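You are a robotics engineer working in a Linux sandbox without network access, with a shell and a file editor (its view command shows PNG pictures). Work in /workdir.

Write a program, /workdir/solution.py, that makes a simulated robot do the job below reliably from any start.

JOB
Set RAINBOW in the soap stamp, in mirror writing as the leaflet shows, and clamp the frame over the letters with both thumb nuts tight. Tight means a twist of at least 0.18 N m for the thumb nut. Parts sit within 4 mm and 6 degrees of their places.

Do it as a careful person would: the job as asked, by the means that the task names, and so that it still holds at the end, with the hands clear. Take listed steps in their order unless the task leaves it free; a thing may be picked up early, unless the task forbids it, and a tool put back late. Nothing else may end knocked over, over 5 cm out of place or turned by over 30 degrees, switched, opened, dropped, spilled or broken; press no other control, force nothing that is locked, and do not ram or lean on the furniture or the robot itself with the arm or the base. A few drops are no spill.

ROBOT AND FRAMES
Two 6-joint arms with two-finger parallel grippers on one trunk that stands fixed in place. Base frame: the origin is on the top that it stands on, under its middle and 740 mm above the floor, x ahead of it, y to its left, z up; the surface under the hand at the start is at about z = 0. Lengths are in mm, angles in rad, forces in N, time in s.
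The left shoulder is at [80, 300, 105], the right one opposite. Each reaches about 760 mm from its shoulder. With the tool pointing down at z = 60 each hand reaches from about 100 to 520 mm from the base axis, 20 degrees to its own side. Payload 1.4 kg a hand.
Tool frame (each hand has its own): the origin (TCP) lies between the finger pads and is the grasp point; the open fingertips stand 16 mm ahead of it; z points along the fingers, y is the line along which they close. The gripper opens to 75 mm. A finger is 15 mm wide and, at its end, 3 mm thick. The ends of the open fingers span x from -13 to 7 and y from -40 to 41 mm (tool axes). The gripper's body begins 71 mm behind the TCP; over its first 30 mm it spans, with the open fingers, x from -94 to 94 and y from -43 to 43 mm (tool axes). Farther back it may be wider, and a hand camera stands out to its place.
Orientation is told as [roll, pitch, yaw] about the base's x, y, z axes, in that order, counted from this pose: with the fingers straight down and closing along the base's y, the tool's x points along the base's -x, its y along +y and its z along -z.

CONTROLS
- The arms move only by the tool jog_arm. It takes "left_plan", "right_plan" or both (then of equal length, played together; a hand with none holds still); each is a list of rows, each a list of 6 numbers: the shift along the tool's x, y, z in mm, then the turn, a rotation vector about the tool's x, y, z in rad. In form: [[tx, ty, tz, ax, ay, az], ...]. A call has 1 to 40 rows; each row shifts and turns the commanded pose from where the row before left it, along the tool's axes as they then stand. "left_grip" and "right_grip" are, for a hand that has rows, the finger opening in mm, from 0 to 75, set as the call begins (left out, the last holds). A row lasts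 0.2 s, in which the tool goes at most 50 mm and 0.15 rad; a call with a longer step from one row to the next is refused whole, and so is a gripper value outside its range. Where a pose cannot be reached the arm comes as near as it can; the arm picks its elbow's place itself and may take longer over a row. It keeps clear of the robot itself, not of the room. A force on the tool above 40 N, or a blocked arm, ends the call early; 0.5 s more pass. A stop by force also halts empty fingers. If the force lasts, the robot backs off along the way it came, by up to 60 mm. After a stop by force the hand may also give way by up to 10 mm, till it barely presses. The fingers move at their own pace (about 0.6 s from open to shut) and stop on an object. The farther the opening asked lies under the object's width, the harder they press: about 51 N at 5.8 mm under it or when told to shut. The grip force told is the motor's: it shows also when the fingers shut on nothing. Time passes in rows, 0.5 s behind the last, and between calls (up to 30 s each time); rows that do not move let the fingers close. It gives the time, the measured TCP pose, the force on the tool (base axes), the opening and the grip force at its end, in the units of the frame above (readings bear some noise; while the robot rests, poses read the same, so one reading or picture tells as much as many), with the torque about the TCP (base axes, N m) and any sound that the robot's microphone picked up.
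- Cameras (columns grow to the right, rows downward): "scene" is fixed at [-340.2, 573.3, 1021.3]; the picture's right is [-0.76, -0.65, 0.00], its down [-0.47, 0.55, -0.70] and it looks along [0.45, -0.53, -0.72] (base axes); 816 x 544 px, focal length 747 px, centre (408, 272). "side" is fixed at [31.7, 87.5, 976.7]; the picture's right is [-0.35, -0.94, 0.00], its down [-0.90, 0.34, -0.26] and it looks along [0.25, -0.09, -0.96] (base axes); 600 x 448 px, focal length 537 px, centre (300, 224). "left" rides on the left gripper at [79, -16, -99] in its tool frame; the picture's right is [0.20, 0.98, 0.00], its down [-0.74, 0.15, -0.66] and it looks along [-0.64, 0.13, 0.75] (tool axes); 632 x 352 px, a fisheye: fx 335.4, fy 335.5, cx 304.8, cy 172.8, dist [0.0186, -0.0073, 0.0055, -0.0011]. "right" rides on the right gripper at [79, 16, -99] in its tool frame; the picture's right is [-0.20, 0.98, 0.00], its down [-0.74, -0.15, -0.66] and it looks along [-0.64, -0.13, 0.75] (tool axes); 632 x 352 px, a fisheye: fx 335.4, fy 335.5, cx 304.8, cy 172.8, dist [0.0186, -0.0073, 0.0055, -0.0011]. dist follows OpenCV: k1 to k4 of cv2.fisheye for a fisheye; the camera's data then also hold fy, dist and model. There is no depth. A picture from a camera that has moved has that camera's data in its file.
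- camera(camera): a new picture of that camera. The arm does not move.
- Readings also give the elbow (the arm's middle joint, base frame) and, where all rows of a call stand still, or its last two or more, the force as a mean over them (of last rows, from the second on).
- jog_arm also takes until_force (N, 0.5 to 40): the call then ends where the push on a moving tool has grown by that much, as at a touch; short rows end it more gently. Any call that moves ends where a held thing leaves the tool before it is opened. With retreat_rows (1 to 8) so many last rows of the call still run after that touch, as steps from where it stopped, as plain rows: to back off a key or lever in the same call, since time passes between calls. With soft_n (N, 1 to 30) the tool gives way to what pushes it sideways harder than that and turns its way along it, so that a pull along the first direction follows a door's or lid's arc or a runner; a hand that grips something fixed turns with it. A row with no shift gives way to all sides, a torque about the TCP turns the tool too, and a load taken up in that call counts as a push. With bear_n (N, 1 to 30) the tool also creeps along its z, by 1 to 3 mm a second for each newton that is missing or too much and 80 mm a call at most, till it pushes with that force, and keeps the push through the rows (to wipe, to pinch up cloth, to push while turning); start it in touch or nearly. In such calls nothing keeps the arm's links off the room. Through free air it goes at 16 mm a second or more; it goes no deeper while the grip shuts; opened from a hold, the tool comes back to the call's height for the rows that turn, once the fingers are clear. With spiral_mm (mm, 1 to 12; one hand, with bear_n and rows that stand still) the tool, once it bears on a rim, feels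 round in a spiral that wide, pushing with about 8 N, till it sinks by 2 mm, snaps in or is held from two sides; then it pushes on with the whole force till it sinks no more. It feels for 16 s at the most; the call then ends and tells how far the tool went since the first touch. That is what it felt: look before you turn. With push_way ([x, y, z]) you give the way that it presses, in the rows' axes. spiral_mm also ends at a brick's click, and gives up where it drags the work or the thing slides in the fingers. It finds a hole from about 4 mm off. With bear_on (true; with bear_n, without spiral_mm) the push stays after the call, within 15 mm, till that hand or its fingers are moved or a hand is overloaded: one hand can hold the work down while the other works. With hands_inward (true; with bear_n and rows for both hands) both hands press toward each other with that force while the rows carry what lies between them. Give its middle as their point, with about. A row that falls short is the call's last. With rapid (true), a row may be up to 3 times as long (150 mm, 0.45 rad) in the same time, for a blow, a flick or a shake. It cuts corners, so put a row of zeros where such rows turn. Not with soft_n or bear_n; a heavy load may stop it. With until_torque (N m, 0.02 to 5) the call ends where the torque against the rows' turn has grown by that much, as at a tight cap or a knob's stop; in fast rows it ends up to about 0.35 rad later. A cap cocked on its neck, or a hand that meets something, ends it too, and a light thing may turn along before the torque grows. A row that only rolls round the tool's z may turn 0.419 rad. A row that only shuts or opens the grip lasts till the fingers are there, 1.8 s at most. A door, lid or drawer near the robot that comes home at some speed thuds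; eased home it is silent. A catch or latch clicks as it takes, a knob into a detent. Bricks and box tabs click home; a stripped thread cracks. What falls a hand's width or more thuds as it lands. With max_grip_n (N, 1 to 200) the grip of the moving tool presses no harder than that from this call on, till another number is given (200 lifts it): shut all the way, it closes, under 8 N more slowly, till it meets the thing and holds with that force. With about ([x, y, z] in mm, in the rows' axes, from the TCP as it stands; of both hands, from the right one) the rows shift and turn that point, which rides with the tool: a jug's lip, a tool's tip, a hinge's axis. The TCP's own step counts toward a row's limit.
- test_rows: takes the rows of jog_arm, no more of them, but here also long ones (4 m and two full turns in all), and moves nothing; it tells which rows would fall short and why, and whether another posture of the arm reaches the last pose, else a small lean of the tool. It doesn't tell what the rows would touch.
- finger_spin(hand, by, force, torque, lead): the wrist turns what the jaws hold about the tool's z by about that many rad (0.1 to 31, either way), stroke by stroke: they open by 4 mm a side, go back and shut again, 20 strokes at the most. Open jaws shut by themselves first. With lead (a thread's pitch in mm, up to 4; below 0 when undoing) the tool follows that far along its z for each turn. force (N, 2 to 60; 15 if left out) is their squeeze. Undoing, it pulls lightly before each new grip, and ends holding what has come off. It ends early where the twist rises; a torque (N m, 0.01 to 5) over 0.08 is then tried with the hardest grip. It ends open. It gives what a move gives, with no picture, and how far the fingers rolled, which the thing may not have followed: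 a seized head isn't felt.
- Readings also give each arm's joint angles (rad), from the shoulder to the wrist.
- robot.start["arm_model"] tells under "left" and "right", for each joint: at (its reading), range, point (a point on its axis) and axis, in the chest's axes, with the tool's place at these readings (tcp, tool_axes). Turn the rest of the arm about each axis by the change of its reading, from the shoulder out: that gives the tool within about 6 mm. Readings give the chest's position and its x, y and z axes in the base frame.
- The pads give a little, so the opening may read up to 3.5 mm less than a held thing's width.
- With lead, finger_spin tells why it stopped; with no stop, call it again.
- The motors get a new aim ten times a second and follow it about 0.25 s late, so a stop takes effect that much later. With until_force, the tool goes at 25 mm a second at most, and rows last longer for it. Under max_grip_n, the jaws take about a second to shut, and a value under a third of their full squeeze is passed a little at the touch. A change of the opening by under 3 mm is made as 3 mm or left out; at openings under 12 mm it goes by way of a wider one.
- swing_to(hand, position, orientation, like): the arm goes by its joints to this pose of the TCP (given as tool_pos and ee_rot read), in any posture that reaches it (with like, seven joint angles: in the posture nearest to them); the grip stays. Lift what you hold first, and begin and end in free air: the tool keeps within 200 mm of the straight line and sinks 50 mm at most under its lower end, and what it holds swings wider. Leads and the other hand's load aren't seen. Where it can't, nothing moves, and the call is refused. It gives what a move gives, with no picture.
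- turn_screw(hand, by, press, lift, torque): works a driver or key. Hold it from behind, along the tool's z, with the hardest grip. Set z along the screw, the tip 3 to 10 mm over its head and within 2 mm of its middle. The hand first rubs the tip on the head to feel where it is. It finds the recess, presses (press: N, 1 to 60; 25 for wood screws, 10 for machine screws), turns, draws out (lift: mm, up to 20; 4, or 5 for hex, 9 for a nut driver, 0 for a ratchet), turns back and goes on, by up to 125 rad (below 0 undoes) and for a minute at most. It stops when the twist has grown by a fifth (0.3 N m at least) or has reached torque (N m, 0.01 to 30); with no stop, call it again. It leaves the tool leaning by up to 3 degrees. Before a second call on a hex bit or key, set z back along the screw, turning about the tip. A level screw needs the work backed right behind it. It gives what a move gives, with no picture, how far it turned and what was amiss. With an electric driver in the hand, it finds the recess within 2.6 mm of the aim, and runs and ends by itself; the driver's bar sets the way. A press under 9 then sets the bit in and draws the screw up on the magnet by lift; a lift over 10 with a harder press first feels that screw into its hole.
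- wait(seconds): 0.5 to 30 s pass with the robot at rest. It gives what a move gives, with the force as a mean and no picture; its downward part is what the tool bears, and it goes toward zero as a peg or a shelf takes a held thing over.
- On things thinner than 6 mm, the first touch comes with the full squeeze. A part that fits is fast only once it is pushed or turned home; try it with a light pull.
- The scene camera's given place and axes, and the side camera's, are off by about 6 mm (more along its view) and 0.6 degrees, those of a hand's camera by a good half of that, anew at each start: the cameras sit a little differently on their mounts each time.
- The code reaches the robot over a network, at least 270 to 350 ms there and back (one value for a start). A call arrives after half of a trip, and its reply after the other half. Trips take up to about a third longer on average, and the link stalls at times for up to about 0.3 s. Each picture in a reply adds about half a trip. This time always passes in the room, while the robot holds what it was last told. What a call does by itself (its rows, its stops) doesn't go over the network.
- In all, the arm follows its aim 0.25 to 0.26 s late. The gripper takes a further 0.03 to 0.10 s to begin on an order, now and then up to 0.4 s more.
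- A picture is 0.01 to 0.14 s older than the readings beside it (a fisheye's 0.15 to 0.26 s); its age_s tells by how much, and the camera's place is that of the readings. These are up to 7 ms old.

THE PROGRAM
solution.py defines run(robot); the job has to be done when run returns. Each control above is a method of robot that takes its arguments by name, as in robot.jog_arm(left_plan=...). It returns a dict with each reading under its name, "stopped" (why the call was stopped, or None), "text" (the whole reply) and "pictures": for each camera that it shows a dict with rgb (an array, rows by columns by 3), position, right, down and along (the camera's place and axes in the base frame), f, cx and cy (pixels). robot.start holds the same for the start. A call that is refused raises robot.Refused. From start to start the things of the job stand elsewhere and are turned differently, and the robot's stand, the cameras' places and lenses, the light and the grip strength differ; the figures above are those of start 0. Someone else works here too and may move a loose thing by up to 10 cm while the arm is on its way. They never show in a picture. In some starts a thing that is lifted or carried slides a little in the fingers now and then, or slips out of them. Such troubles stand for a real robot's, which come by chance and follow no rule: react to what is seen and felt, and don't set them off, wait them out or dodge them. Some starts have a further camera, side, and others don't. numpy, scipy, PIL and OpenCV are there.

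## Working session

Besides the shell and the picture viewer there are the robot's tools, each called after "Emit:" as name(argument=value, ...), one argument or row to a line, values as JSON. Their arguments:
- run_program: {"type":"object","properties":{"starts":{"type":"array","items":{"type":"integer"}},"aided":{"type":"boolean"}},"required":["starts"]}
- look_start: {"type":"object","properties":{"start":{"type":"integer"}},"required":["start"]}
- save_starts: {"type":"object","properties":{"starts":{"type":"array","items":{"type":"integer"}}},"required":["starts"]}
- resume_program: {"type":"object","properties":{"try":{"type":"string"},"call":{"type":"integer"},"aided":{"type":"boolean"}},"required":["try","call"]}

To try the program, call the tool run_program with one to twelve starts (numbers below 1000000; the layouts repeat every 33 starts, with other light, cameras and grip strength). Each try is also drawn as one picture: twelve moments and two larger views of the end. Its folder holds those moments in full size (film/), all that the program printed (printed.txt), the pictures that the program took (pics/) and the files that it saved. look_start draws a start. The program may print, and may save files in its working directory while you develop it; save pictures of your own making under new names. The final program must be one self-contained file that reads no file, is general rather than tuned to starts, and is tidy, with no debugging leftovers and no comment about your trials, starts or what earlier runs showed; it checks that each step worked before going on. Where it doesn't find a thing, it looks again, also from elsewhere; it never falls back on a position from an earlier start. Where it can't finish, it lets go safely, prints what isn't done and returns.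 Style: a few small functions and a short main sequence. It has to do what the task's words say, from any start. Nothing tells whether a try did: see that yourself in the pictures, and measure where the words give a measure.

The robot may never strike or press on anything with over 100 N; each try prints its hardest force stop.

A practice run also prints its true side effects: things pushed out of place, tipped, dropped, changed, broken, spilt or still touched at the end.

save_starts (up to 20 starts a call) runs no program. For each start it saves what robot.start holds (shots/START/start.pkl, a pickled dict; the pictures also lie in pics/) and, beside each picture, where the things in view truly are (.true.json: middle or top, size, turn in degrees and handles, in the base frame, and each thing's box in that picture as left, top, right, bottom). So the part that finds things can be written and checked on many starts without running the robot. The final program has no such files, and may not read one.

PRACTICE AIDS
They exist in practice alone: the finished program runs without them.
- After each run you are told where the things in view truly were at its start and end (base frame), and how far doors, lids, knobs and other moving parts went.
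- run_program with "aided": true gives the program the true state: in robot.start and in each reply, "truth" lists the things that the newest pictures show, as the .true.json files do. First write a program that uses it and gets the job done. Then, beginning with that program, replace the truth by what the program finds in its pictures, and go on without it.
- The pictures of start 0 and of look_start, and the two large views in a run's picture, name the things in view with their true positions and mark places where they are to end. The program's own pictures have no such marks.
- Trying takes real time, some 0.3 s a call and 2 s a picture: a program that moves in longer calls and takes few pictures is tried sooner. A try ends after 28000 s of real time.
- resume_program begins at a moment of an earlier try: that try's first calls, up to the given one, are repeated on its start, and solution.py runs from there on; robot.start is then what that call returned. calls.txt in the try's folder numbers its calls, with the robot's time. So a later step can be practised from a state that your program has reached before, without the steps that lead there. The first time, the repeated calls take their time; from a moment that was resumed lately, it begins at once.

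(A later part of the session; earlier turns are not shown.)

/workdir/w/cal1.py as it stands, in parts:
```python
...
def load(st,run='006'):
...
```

View /workdir/w/m1.png

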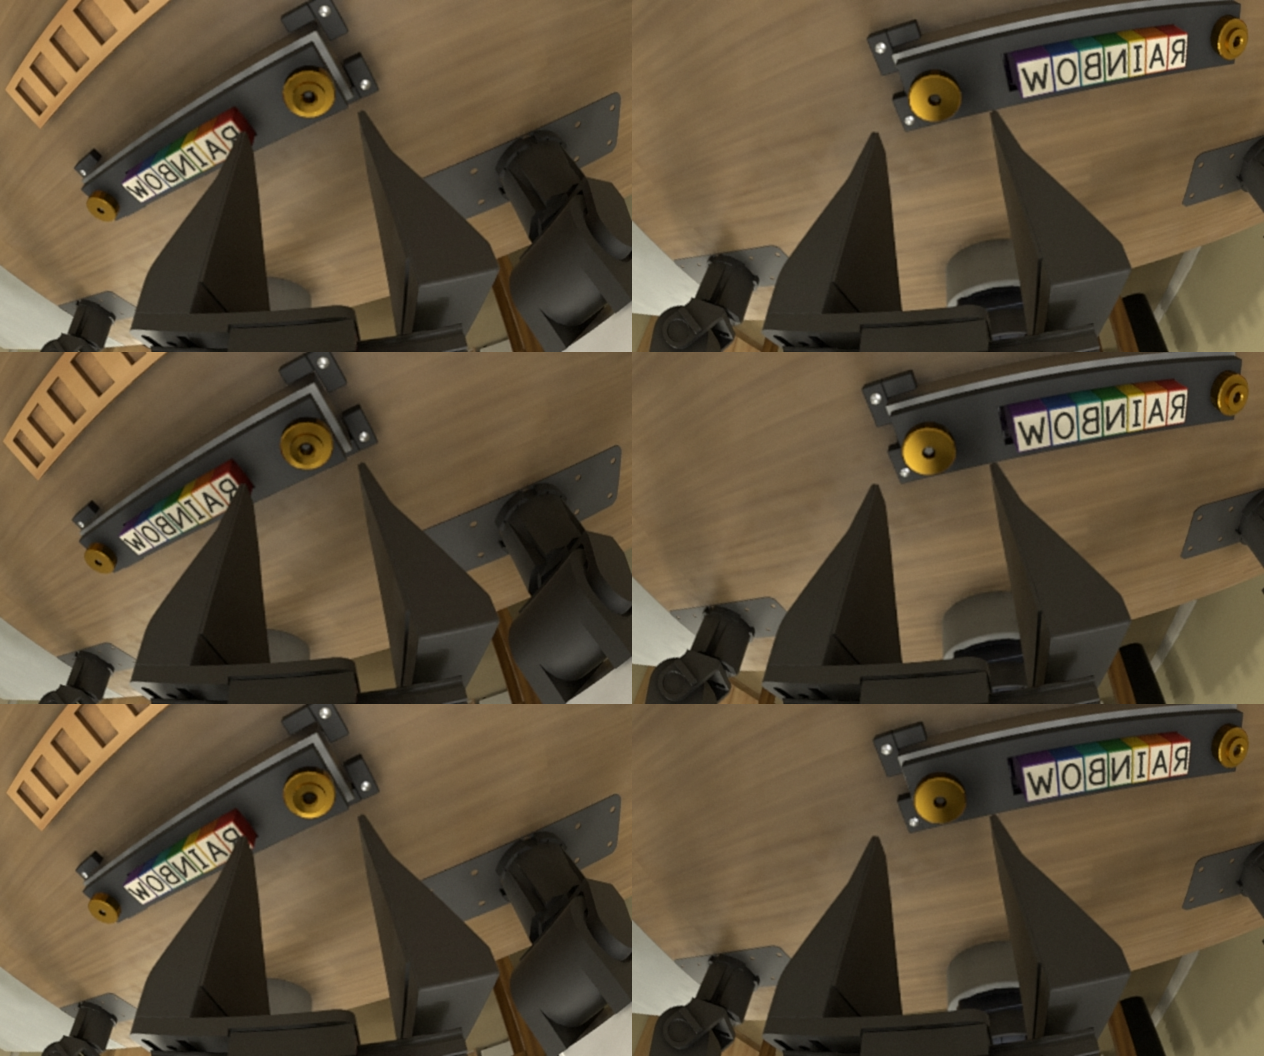

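```bash
cd /workdir/runs; python - <<'EOF'
import glob,cv2,numpy as np
def pics(r): return sorted(glob.glob(f'/workdir/runs/{r}/pics/*.png'),key=lambda f:int(f.split('/')[-1].split('_')[0]))
rows=[]
for r in ('055_start202','055_start205'):
    fs=pics(r); rows.append(np.hstack([cv2.imread(f) for f in fs[-2:]])); print([f.split('/')[-1] for f in fs[50:]][:45])
cv2.imwrite('/workdir/w/m1.png',np.vstack(rows))
fs=pics('055_start204'); print([f.split('/')[-1] for f in fs])
sel=[f for f in fs if 349<=int(f.split('/')[-1].split('_')[0])<=440][:12]
ims=[cv2.putText(cv2.imread(f),f.split('/')[-1],(5,20),0,.7,(255,255,255),2) for f in sel]
while len(ims)%3: ims.append(ims[0]*0)
cv2.imwrite('/workdir/w/m2.png',np.vstack([np.hstack(ims[i:i+3]) for i in range(0,len(ims),3)]))
EOF
grep -l "left the tool" */printed.txt | head -50
```

```text
['273_right.png', '279_right.png', '284_right.png', '294_right.png', '296_right.png', '305_right.png', '309_right.png', '322_right.png', '324_right.png', '332_right.png', '335_right.png', '346_right.png', '357_right.png', '359_right.png', '363_right.png', '370_right.png', '372_right.png', '375_right.png', '381_right.png', '384_right.png', '401_right.png', '404_right.png', '414_right.png', '418_right.png', '421_right.png', '434_right.png', '436_right.png', '446_right.png', '454_left.png', '467_left.png', '490_left.png', '500_left.png', '502_left.png', '513_left.png', '520_right.png', '535_right.png', '549_right.png', '564_right.png', '574_right.png', '587_right.png', '600_right.png', '615_right.png', '625_right.png', '638_right.png', '650_right.png']
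['277_right.png', '286_right.png', '290_right.png', '300_right.png', '302_right.png', '310_right.png', '313_right.png', '326_right.png', '328_right.png', '337_right.png', '340_right.png', '352_right.png', '354_right.png', '364_right.png', '367_right.png', '370_right.png', '381_right.png', '384_right.png', '387_right.png', '393_right.png', '396_right.png', '410_right.png', '412_right.png', '428_right.png', '434_left.png', '447_left.png', '455_right.png', '460_right.png', '473_right.png', '474_right.png', '476_right.png', '509_right.png', '512_right.png', '527_right.png', '539_right.png', '554_right.png', '565_right.png', '580_right.png', '594_right.png', '607_right.png', '619_right.png', '634_right.png', '648_right.png', '663_right.png', '675_right.png']
['000_scene.png', '000_left.png', '000_right.png', '000_side.png', '011_right.png', '015_right.png', '019_right.png', '023_right.png', '027_right.png', '031_right.png', '035_right.png', '039_right.png', '043_right.png', '047_right.png', '051_right.png', '059_left.png', '063_left.png', '067_left.png', '070_left.png', '075_left.png', '078_left.png', '082_left.png', '085_left.png', '089_left.png', '092_left.png', '096_left.png', '102_right.png', '115_right.png', '117_right.png', '127_right.png', '132_right.png', '145_right.png', '147_right.png', '156_right.png', '159_right.png', '173_right.png', '175_right.png', '185_right.png', '189_right.png', '202_right.png', '204_right.png', '214_right.png', '217_right.png', '232_right.png', '234_right.png', '244_right.png', '247_right.png', '260_right.png', '262_right.png', '272_right.png', '279_left.png', '288_left.png', '292_left.png', '300_right.png', '313_right.png', '315_right.png', '324_right.png', '327_right.png', '331_right.png', '342_right.png', '344_right.png', '349_right.png',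 '355_right.png', '358_right.png', '379_left.png', '388_right.png', '402_right.png', '406_right.png', '409_right.png', '422_right.png', '424_right.png', '437_right.png', '444_left.png', '456_left.png', '458_left.png', '470_left.png', '478_right.png', '489_right.png', '501_right.png', '516_right.png', '529_right.png', '543_right.png', '557_right.png', '567_right.png', '582_right.png', '594_right.png', '609_right.png', '623_right.png', '638_right.png', '652_right.png', '667_right.png', '693_right.png', '723_right.png', '751_right.png', '780_right.png', '810_right.png', '840_right.png', '870_right.png', '888_right.png', '916_right.png', '928_right.png', '959_right.png', '971_right.png', '1002_right.png', '1014_right.png', '1044_right.png', '1056_right.png', '1084_right.png', '1093_right.png', '1124_right.png', '1137_right.png', '1167_right.png', '1181_right.png', '1210_right.png', '1223_right.png', '1254_right.png', '1267_right.png', '1297_right.png', '1310_right.png', '1341_right.png', '1354_right.png', '1384_right.png', '1398_right.png', '1428_right.png']
018_start0/printed.txt
019_start0/printed.txt
023_start0/printed.txt
027_start0/printed.txt
032_start16/printed.txt
036_start4/printed.txt
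037_start11/printed.txt
039_start25/printed.txt
045_start34/printed.txt
045_start62/printed.txt
045_start65/printed.txt
050_start93/printed.txt
053_start88/printed.txt
055_start202/printed.txt
055_start204/printed.txt
055_start205/printed.txt
```

View /workdir/w/m1.png

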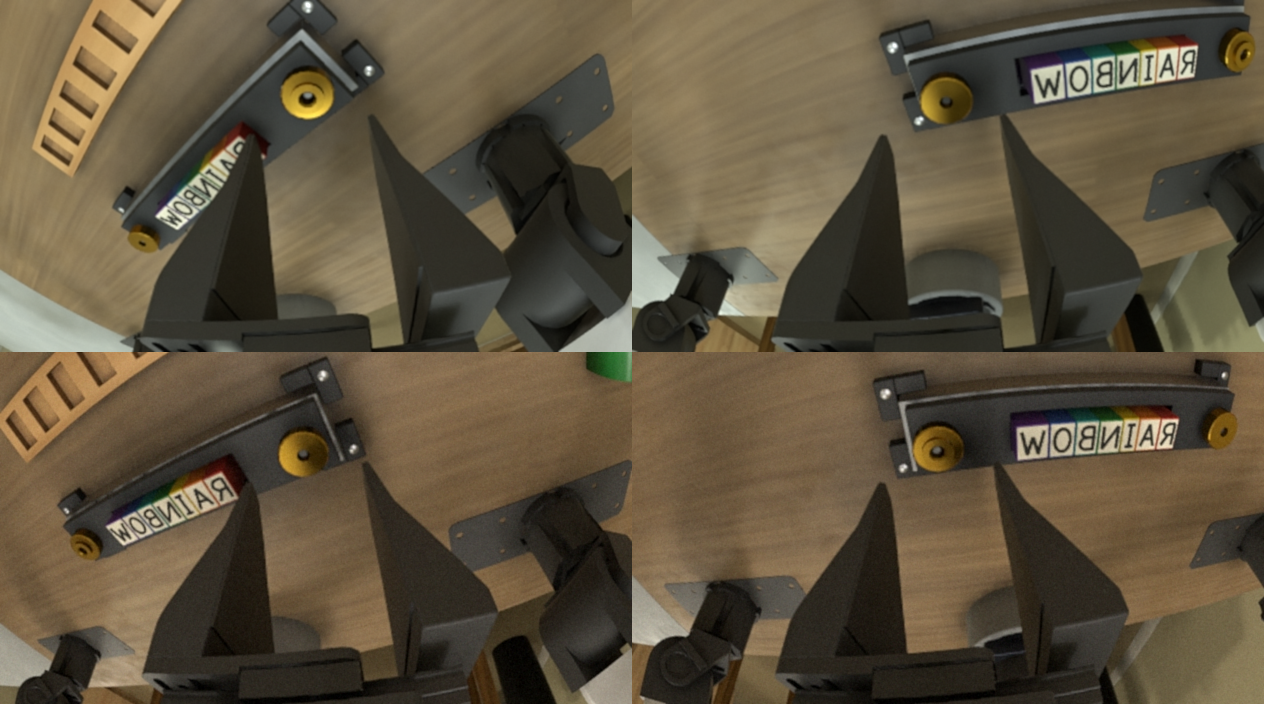

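View /workdir/w/m2.png

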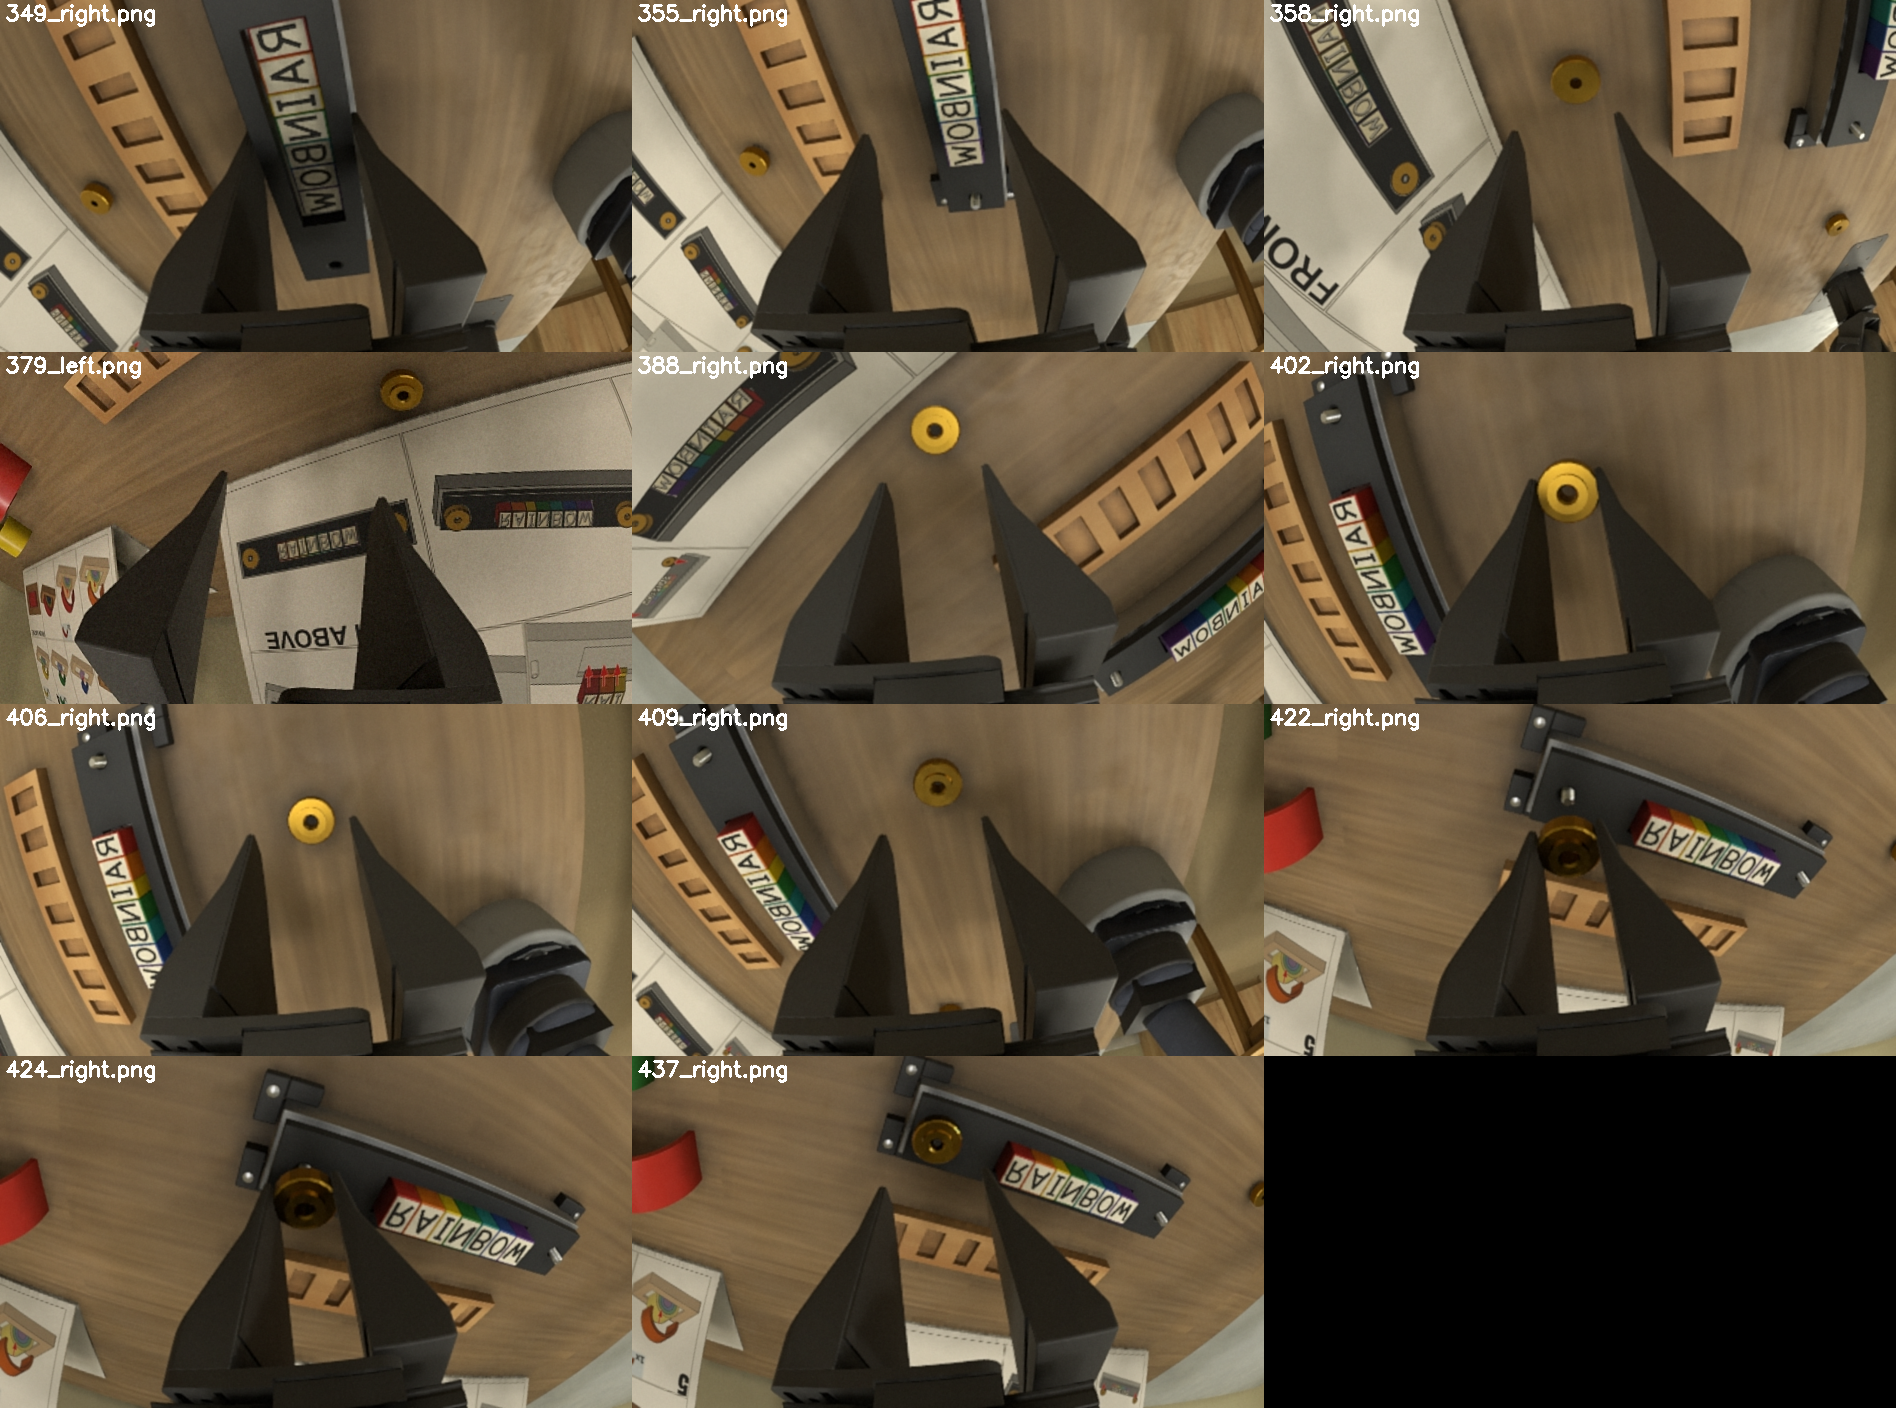

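```bash
cd /workdir/runs; python - <<'EOF'
import glob,cv2,numpy as np,json
L=[('055_start204','379_left',402,38),('055_start204','388_right',304,78),('055_start204','402_right',304,140),('055_start204','406_right',311,116),('055_start204','409_right',306,78),('055_start204','422_right',305,142),('055_start204','424_right',305,142),('055_start204','437_right',305,84),('055_start204','1428_right',602,42),('055_start204','1398_right',309,90),('055_start204','358_right',312,80),('055_start204','349_right',94,197),('055_start204','355_right',123,160),('055_start204','358_right',573,224),('055_start204','1428_right',308,97)]
T=[]
for r,f,x,y in L:
    im=cv2.imread(f'/workdir/runs/{r}/pics/{f}.png'); im=cv2.copyMakeBorder(im,40,40,40,40,0)
    c=im[y:y+80,x:x+80]; c=(255*(c/255.)**.7).astype(np.uint8); T.append(cv2.putText(cv2.resize(c,None,fx=4,fy=4,interpolation=cv2.INTER_CUBIC),f,(5,20),0,.6,(255,255,255),1))
cv2.imwrite('/workdir/w/m1.png',np.vstack([np.hstack(T[i:i+5]) for i in range(0,15,5)]))
EOF
ls /workdir/shots | head -3; python - <<'EOF'
import json,glob
f=glob.glob('/workdir/shots/*/pics/*side*.true.json')[0]
d=json.load(open(f)); d=d if isinstance(d,list) else d.get('things',d)
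print([t for t in d if 'nut' in t['name']])
EOF
ls /workdir/w; grep -h -B3 -A12 "left the tool" 0{32,36,37,39,45,50,53}*/dbg.txt | grep -E "left the tool|mount|plan" | cut -c1-170 | head -50
```

```text
0
1
10
[{'name': 'thumb nut', 'centre': [147.0, 32.0, 6.0], 'size': [26.0, 25.0, 12.0], 'yaw': -16.0, 'tilt': 0, 'foot_top_z': [0.0, 12.0], 'box': [267, 263, 280, 277]}, {'name': 'thumb nut', 'centre': [86.0, 66.0, 6.0], 'size': [26.0, 25.0, 12.0], 'yaw': 24.0, 'tilt': 0, 'foot_top_z': [0.0, 12.0], 'box': [257, 299, 271, 313]}]
V.pkl
V2.pkl
V3.pkl
a.png
acq.pkl
acq.py
after.py
arm0.py
b.png
brief.sh
build.sh
cal1.py
cal2.py
cal3.py
cal4.py
calls.py
core.py
crop.py
crops.py
e.py
e1.py
e2.py
e3.py
e4.py
e5.py
e6.py
ed.py
edge.pkl
edge2.pkl
fake.py
final.py
fing.py
fit1.py
fit2.py
idle.py
k1.py
k2.py
k3.py
k4.py
k5.py
k6.py
k7.py
k8.py
kin.py
lead.pkl
lib.py
lib0.py
m1.png
m2.png
maps.py
meas.pkl
mont.py
near.pkl
off.py
p1.py
p2.py
p_reach.py
p_sp.py
p_t.py
p_tq.py
plays.py
probe.py
rect.py
relook.py
resume.py
show.sh
sol_before_wrap.py
src_old1
src_old2
src_old3
src_old4
src_old5
src_old6
src_old7
src_old8
st.py
strokes.py
t.py
t1.py
t10.py
t11.py
t12.py
t13.py
t14.py
t15.py
t16.py
t17.py
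t18.py
t19.py
t2.py
t20.py
t21.py
t22.py
t22b.py
t23.py
t24.py
t25.py
t26.py
t27.py
t28.py
t29.py
t3.py
t30.py
t31.py
t32.py
t33.py
t34.py
t4.py
t5.py
t6.py
t7.py
t9.py
tail.py
tailcalls.py
truth.py
vis0.py
wrap.py
   c697 jog_arm: stopped in row 7 (left hand): the held thing left the tool; the commanded pose is now the measured one | stopped in row 7 (left hand): the held thing lef
trouble the left arm was stopped: stopped in row 7 (left hand): the held thing left the tool; the commanded pose is now the measured one
plan nut 2 left 89 [140. 105.   0.] cost=8.0 direct=inf least=1.6 tool=[[-0.1, -0.6, -0.8], [1.1, 6.5, 17.4]]
   c355 jog_arm: stopped in row 9 (left hand): the held thing left the tool; the commanded pose is now the measured one | stopped in row 9 (left hand): the held thing lef
trouble the left arm was stopped: stopped in row 9 (left hand): the held thing left the tool; the commanded pose is now the measured one
plan nut 2 left 152 direct cost=3.0 direct=3.0 least=1.6 tool=[[-0.0, 0.0, -1.0], [0.0, -0.0, 18.0]]
plan nut 2 left 134 direct cost=3.4 direct=3.4 least=1.6 tool=[[-0.0, 0.0, -1.0], [0.0, -0.0, 18.0]]
   c888 jog_arm: stopped in row 5 (left hand): the held thing left the tool; the commanded pose is now the measured one | stopped in row 5 (left hand): the held thing lef
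trouble the left arm was stopped: stopped in row 5 (left hand): the held thing left the tool; the commanded pose is now the measured one
   c901 jog_arm: stopped in row 4 (left hand): the held thing left the tool; the commanded pose is now the measured one | stopped in row 4 (left hand): the held thing lef
trouble the left arm was stopped: stopped in row 4 (left hand): the held thing left the tool; the commanded pose is now the measured one
   c816 jog_arm: stopped in row 7 (right hand): the held thing left the tool; the commanded pose is now the measured one | stopped in row 7 (right hand): the held thing l
trouble the right arm was stopped: stopped in row 7 (right hand): the held thing left the tool; the commanded pose is now the measured one
   c89 jog_arm: stopped in row 9 (right hand): the held thing left the tool; the commanded pose is now the measured one | stopped in row 9 (right hand): the held thing le
trouble the right arm was stopped: stopped in row 9 (right hand): the held thing left the tool; the commanded pose is now the measured one
plan R right 468 direct cost=2.6 skew=0 direct=2.6 least=1.2 tool=[[0.0, 0.0, -1.0], [0.0, 1.5, 31.0]]
plan frame right 2 direct cost=5.7 skew=0 direct=5.7 least=4.7 tool=[[0.0, 0.0, -1.0], [-0.0, 0.0, 18.0]]
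   c316 jog_arm: stopped in row 8 (right hand): the held thing left the tool; the commanded pose is now the measured one | stopped in row 8 (right hand): the held thing l
trouble the right arm was stopped: stopped in row 8 (right hand): the held thing left the tool; the commanded pose is now the measured one
plan frame right 2 direct cost=8.6 skew=0 direct=8.6 least=4.7 tool=[[0.0, 0.0, -1.0], [-0.0, 0.0, 18.0]]
   c517 jog_arm: stopped in row 4 (right hand): the held thing left the tool; the commanded pose is now the measured one | stopped in row 4 (right hand): the held thing l
trouble the right arm was stopped: stopped in row 4 (right hand): the held thing left the tool; the commanded pose is now the measured one
plan nut 1 right 153 direct cost=4.2 skew=0 direct=4.2 least=1.6 tool=[[-0.0, 0.0, -1.0], [0.0, -0.0, 19.5]]
plan nut 1 left 296 direct cost=1.8 skew=0 direct=1.8 least=1.6 tool=[[0.0, -0.0, -1.0], [-0.0, 0.0, 18.0]]
   c366 jog_arm: stopped in row 7 (left hand): the held thing left the tool; the commanded pose is now the measured one | stopped in row 7 (left hand): the held thing lef
trouble the left arm was stopped: stopped in row 7 (left hand): the held thing left the tool; the commanded pose is now the measured one
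plan nut 1 left 44 direct cost=1.8 skew=0 direct=1.8 least=1.6 tool=[[0.0, 0.0, -1.0], [-0.0, -0.0, 18.0]]
plan frame right 7 direct cost=5.5 skew=0 direct=5.5 least=5.2 tool=[[-0.0, 0.0, -1.0], [0.0, -0.0, 18.0]]
   c282 jog_arm: stopped in row 9 (right hand): the held thing left the tool; the commanded pose is now the measured one | stopped in row 9 (right hand): the held thing l
trouble the right arm was stopped: stopped in row 9 (right hand): the held thing left the tool; the commanded pose is now the measured one
plan frame right 2 direct cost=5.5 skew=0 direct=5.5 least=5.2 tool=[[0.0, 0.0, -1.0], [-0.0, 0.0, 18.0]]
```

View /workdir/w/m1.png

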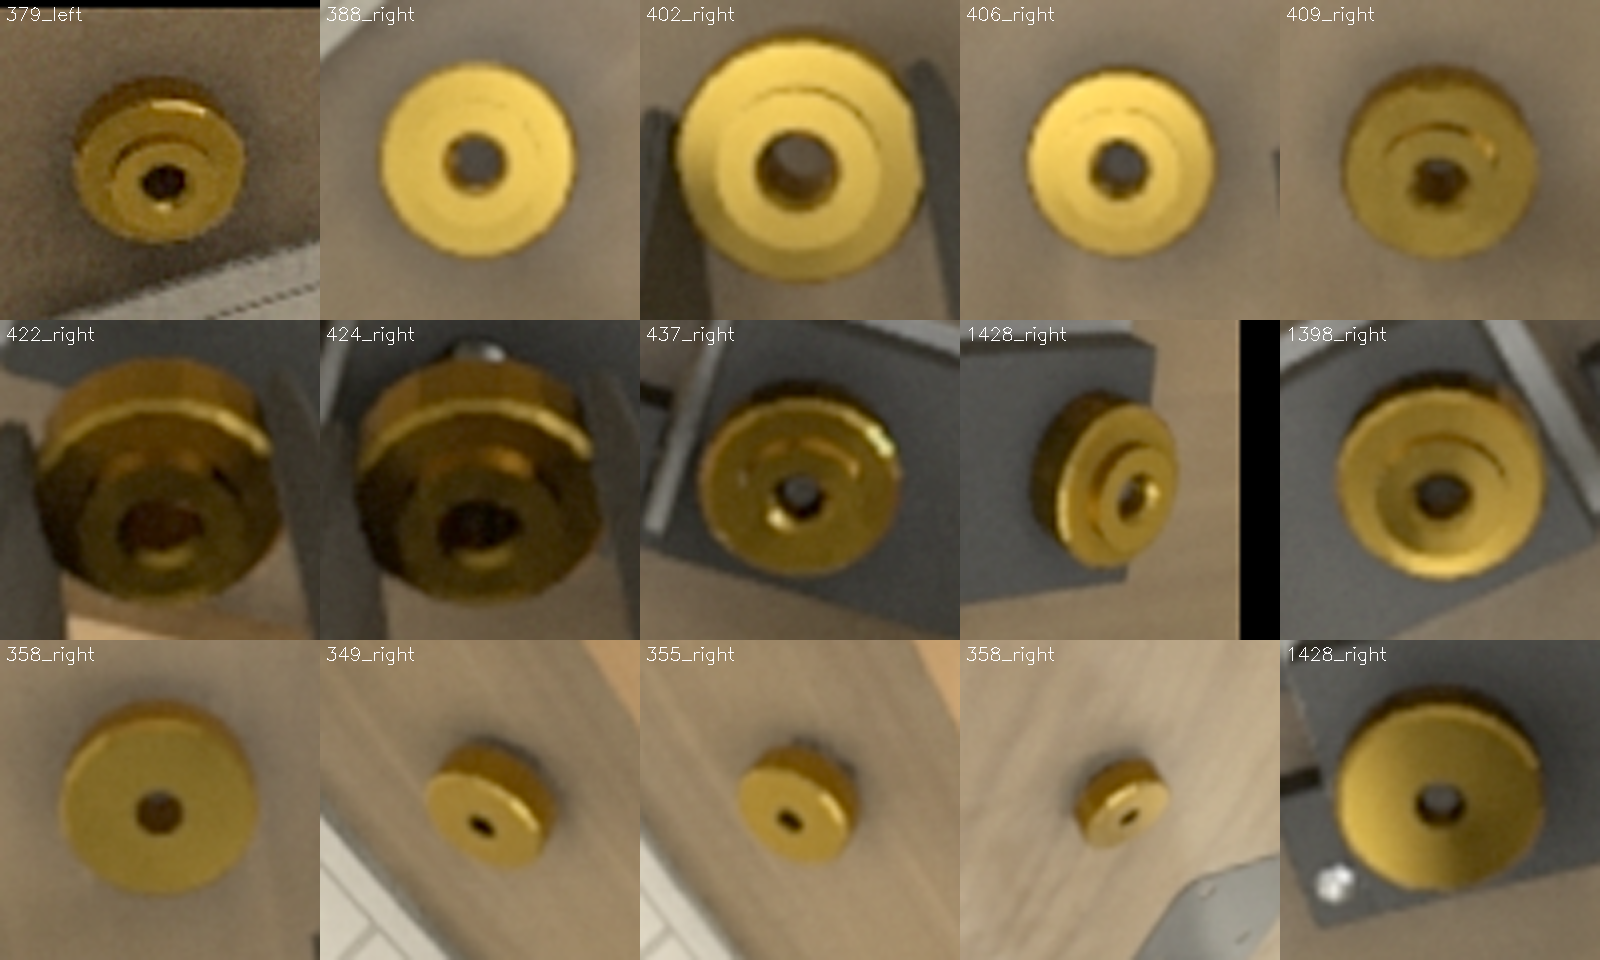

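```bash
cd /workdir; sed -n '/^def set_nut/,/^def blame/p' src/h_skill.py | grep -n note; cat w/resume.py; grep -h -A1 "^tap" runs/053_start8[0-3]/dbg.txt | cut -c1-220 | head -40; ls runs | tail -30 | tr '\n' ' '
```

```text
19:            note("tap", spot, np.array(landed), round(height, 1))
36:    note("after", thing.name, seen, untwist(inv(slot) @ thing.local()))
# python resume.py RUN NAME : builds solution.py so that it goes on at that mount of that run
import sys,glob,pickle,zlib,base64,os
d=sorted(glob.glob(f'/workdir/runs/{sys.argv[1]}*'))[0];name=sys.argv[2]
call,state=pickle.load(open(d+'/states.pkl','rb'))[1][name]
start=pickle.load(open(d+'/log.pkl','rb'))[0][2]
start=dict(start,pictures={c:{k:v for k,v in p.items() if k!='rgb'} for c,p in start['pictures'].items()})
blob=base64.b85encode(zlib.compress(pickle.dumps((name,call,state,start)))).decode()
os.system('sh /workdir/w/build.sh')
open('/workdir/solution.py','a').write(f'\nimport zlib, base64\nDBG["resume"] = pickle.loads(zlib.decompress(base64.b85decode({blob!r})))\n')
print(os.path.basename(d),'call',call,len(blob))
051_start79 051_start81 051_start83 051_start85 052_start77 053_start106 053_start110 053_start68 053_start87 053_start88 053_start89 053_start91 053_start92 053_start95 053_start96 053_start97 053_start98 054_start110 055_start200 055_start201 055_start202 055_start203 055_start204 055_start205 055_start206 055_start207 055_start208 055_start209 055_start210 055_start211 grep: runs/053_start8[0-3]/dbg.txt: No such file or directory
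```

```bash
cd /workdir; python - <<'EOF'
import glob,re,numpy as np
rows=[]
for f in sorted(glob.glob('runs/05[0-4]*/dbg.txt')+glob.glob('runs/04[5-9]*/dbg.txt')):
    hs=[]
    for l in open(f):
        if l.startswith('tap'): hs.append(float(l.split()[-1]))
        elif l.startswith('after nut') and hs:
            rows.append((max(hs[:-1]),hs[-1],len(hs),f)); hs=[]
a=np.array([r[:3] for r in rows]);print(len(a))
for n,v in (('top',a[:,0]),('last',a[:,1]),('drop',a[:,0]-a[:,1]),('n',a[:,2])): print(n,np.percentile(v,[0,2,10,50,90,98,100]).round(1))
print([r for r in rows if r[0]-r[1]<1.8 or r[1]<-1.5])
EOF
grep -h -E "^(tap|hold nut|after nut)" runs/053_start9[12]/dbg.txt | cut -c1-150 | head -40
```

```text
94
top [-5.1  2.   2.5  3.2  4.3  5.   8. ]
last [-7.  -0.5 -0.2  0.6  1.6  2.1  2.4]
drop [0.6 2.2 2.4 2.7 3.  3.1 5.6]
n [  2.   2.   2.   2.   3.   5. 315.]
[(-5.1, -7.0, 2, 'runs/045_start65/dbg.txt'), (1.6, 1.0, 4, 'runs/049_start64/dbg.txt')]
hold nut 1 24.8 [ 0.1   0.01 -1.75  0.01 -0.02 -0.  ]
hold nut 1 24.8 [-0.04  0.11 -1.56  0.01 -0.03 -0.  ]
tap [-1.73 -4.69] [-2.48 -4.35] 3.0
tap [0. 0.] [-0.09  0.63] -0.1
after nut 1 True [-0.14  0.36  0.21  0.06  0.01  0.  ]
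hold nut 2 24.8 [-0.91  0.11 -1.9  -0.01 -0.    0.  ]
hold nut 2 24.8 [-1.16 -0.01 -1.6  -0.   -0.01  0.  ]
tap [-1.73  4.69] [-1.45  3.64] 3.3
tap [0. 0.] [ 0.15 -0.05] 0.9
after nut 2 True [-0.17  0.75  0.51  0.01 -0.01 -0.  ]
hold nut 1 24.4 [-0.13 -0.   -1.33  0.01 -0.01 -0.  ]
hold nut 1 24.4 [-0.3   0.01 -1.15  0.01 -0.01 -0.  ]
tap [-1.71 -4.7 ] [-0.9  -5.82] 3.1
tap [0. 0.] [ 0.57 -0.79] 3.2
tap [-0.81  0.74] [-1.    2.07] 0.4
after nut 1 True [ 0.86 -0.46  0.75 -0.02 -0.05 -0.  ]
hold nut 2 23.7 [ 1.53  0.   -1.19 -0.01 -0.01 -0.  ]
hold nut 2 23.7 [ 1.38 -0.07 -1.06 -0.01 -0.01 -0.  ]
tap [-1.71  4.7 ] [-1.51  4.6 ] 2.5
tap [0. 0.] [0.14 2.07] -0.0
after nut 2 True [ 1.25 -0.3   0.87 -0.01  0.   -0.  ]
```

```bash
cd /workdir; cat w/relook.py; cat w/lib.py | head -60; grep -B12 -A6 -E "^tap.* -5.1" runs/045_start65/dbg.txt | cut -c1-200; cat w/t33.py
```

```text
# relook.py run n1 n2 ...  : redo single looks with the current code from the recorded state
import sys,pickle,os,glob
sys.path.insert(0,'/workdir')
from fake import *
import solution as S
def setup(run):
    d=glob.glob(f'/workdir/runs/{int(run):03d}_*')[0] if run.isdigit() else '/workdir/runs/'+run
    R=Replay(d);states,mounts=pickle.load(open(d+'/states.pkl','rb'))
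    return R,S.World(R),{s[0]:s for s in states},mounts
def restore(R,w,st):
    n,call,side,wanted,state=st
    S.set_state(w,state);R.i=call;S.DBG['n']=n;S.DBG['calls']=call
    return [a for a in w.arms if a.side==side][0],[t for t in w.things if t.name in wanted]
if __name__=='__main__':
    R,w,states,_=setup(sys.argv[1]);os.makedirs('/tmp/rl',exist_ok=True);os.chdir('/tmp/rl');os.system('rm -rf dbg dbg.txt')
    S.dprint=lambda *a:print(' '.join(map(str,a))[:260])
    for n in sys.argv[2:]:
        arm,wanted=restore(R,w,states[int(n)])
        v=S._look(w,arm,*wanted)
        for t in wanted:
            if t.holder is arm: print('   hold',S.untwist(t.local()@S.grasps(t.shape)[0][t.grasp]))
            elif t.holder: print('   in stamp',S.untwist(t.local()))
            else: print('  ',S.show(t))
import pickle,sys,os,glob,time
SRC=''.join(open(f).read() for f in sorted(glob.glob('/workdir/src/[a-y]_*.py')))
open('/workdir/w/core.py','w').write(SRC)
from core import *
from truth import truth
np.set_printoptions(linewidth=200,suppress=True,precision=2)
def bgr(im,g=1.0): return np.clip(im[...,::-1].astype(float)*g,0,255).astype(np.uint8)
def sheet(ims,cols,out='/workdir/w/a.png'):
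    ims=[i if i.ndim==3 else cv2.cvtColor(i,cv2.COLOR_GRAY2BGR) for i in ims];H=max(i.shape[0] for i in ims);W=max(i.shape[1] for i in ims)
    ims=[cv2.copyMakeBorder(i,0,H-i.shape[0],0,W-i.shape[1],0) for i in ims]
    while len(ims)%cols: ims.append(np.zeros_like(ims[0]))
    cv2.imwrite(out,np.vstack([np.hstack(ims[i:i+cols]) for i in range(0,len(ims),cols)]))
def start(st): return pickle.load(open(f'/workdir/shots/{st}/start.pkl','rb'))
PAL=np.array([(0,0,255),(0,140,255),(0,230,230),(0,200,0),(200,200,0),(255,50,0),(200,0,160),(120,200,255),(30,50,70),(0,0,0),(255,255,255),(110,90,90),(150,110,170)])
def classes(v): return np.clip(np.einsum('kij,kc->ijc',v.maps,PAL),0,255).astype(np.uint8)
def dots(im,px,c,s=1,r=12):
    for p in px:
        if np.abs(p).max()<3000: cv2.circle(im,(int(((p[0]+.5)*s-.5)*16),int(((p[1]+.5)*s-.5)*16)),r,c,-1,cv2.LINE_AA,4)
tap [4.37 2.43] [4.32 4.23] 5.0
tap [0. 0.] [0.57 0.03] 2.4
#131 c2198 look r [ 220. -129.  107.] ['nut 1', 'stamp']: stamp!! .82m.34/.14/.33/0 rack .50m.55/.59/.99/3 nut 1 .89m.78/1/.52/7 nut 2 .76m.74/1/.93/2
after nut 1 True [ 1.96 -0.06  1.22 -0.01 -0.04 -0.  ]
==== mount nut 2 at call 2198
plan nut 2 right 98 direct cost=1.8 skew=0 direct=1.8 least=1.6 tool=[[-0.0, 0.0, -1.0], [0.0, -0.0, 18.0]]
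#132 c2201 look r [136.  54.  74.] ['nut 2']: rack .49m.57/.57/1/5 nut 2 .89m.76/1/.80/0
grip nut 2 [ 0.87  0.02  0.52 -0.    0.   -0.  ] [1.3, 3.9, 7.1]
#133 c2212 look r [214.  51.  86.] ['nut 2', 'stamp', 'frame']: nut 2 .78m.70/.97/.64/1 frame .72m.42/.28/.50/11 rack .57m.64/.68/.99/13
hold nut 2 24.8 [-0.47  0.14 -1.3   0.   -0.02 -0.  ]
#134 c2214 look r [214.  51.  63.] ['nut 2', 'stamp', 'frame']: nut 2 .80m.72/.97/.79/1 frame .89m.46/.24/.52/2 rack .53m.62/.68/1/2
hold nut 2 24.8 [-0.58  0.15 -1.2   0.01  0.   -0.  ]
tap [-1.72 -4.69] [-0.3  -6.05] -5.1
tap [0. 0.] [-0.85 -0.4 ] -7.0
#135 c2228 look r [211.  52.  94.] ['nut 2', 'stamp']: rack .60m.65/.68/1/1 nut 2!! .27m.31/1/.24/1
#136 c2231 look r [214.  52. 115.] ['nut 2']: rack .54m.67/.87/.98/1 nut 2!! .31m.36/1/.30/2
#137 c2238 look l [209.  51. 115.] ['nut 2']: rack .52m.64/.82/.93/5 nut 2!! .23m.23/1/.25/21
#138 c2241 look l [213.  50. 113.] ['nut 2']: rack .44m.58/.78/1/3 nut 2!! .30m.35/1/.29/6
after nut 2 False [ 0. -0.  0.  0. -0. -0.]
from lib import *
import core,fake
d=sorted(glob.glob(f'/workdir/runs/{sys.argv[1]}*'))[0];name=sys.argv[2]
exec(open('/workdir/src/z_debug.py').read().split('def get_state')[1].join(['def get_state','']).split('_look, _mount')[0])
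call,state=pickle.load(open(d+'/states.pkl','rb'))[1][name]
class R: start=fake.fat(pickle.load(open(d+'/log.pkl','rb'))[0][2])
w=World(R);set_state(w,state);t=[t for t in w.things if t.name==name][0]
t.put(rested(t.shape,t.pose()),STANDING)
for th in w.things: print(th.name, th.middle().round(1), th.pose()[:3,0].round(2), th.sure, th.holder and th.holder.name)
x=STUD if name=='nut 1' else -STUD
goals=w.stamp.pose()@pose((x, 0, 37), np.outer(np.arange(0, 360, 20) * DEG, Z))
tools,widths,costs=grasps(t.shape)
fit = (-tools[:, 2, 2] > np.cos(3*DEG)) & (costs < SHALLOW)
e0=efforts(w,t,goals,np.where(fit,0,np.inf),());e1=efforts(w,t,goals,np.where(fit,0,np.inf),(-6,SLACK))
for a,arm in enumerate(w.arms):
    print(arm.side,np.isfinite(e0[:,a]).sum(),np.isfinite(e1[:,a]).sum())
    g=np.nonzero(fit)[0][0]
    for p in range(len(goals)):
        h=goals[p]@tools[g];pts=carry(h,hand_points(widths[g]+SLACK));gp=gaps(w,pts[:,None],[t]);k=gp.argmin()
        print('  ',p,e0[p,a,g].round(1),e1[p,a,g].round(1),'cam',h[:3,0].round(2),'q',arm.solve(h).round(2),'gap',gp.min().round(1),pts[k].round())
```

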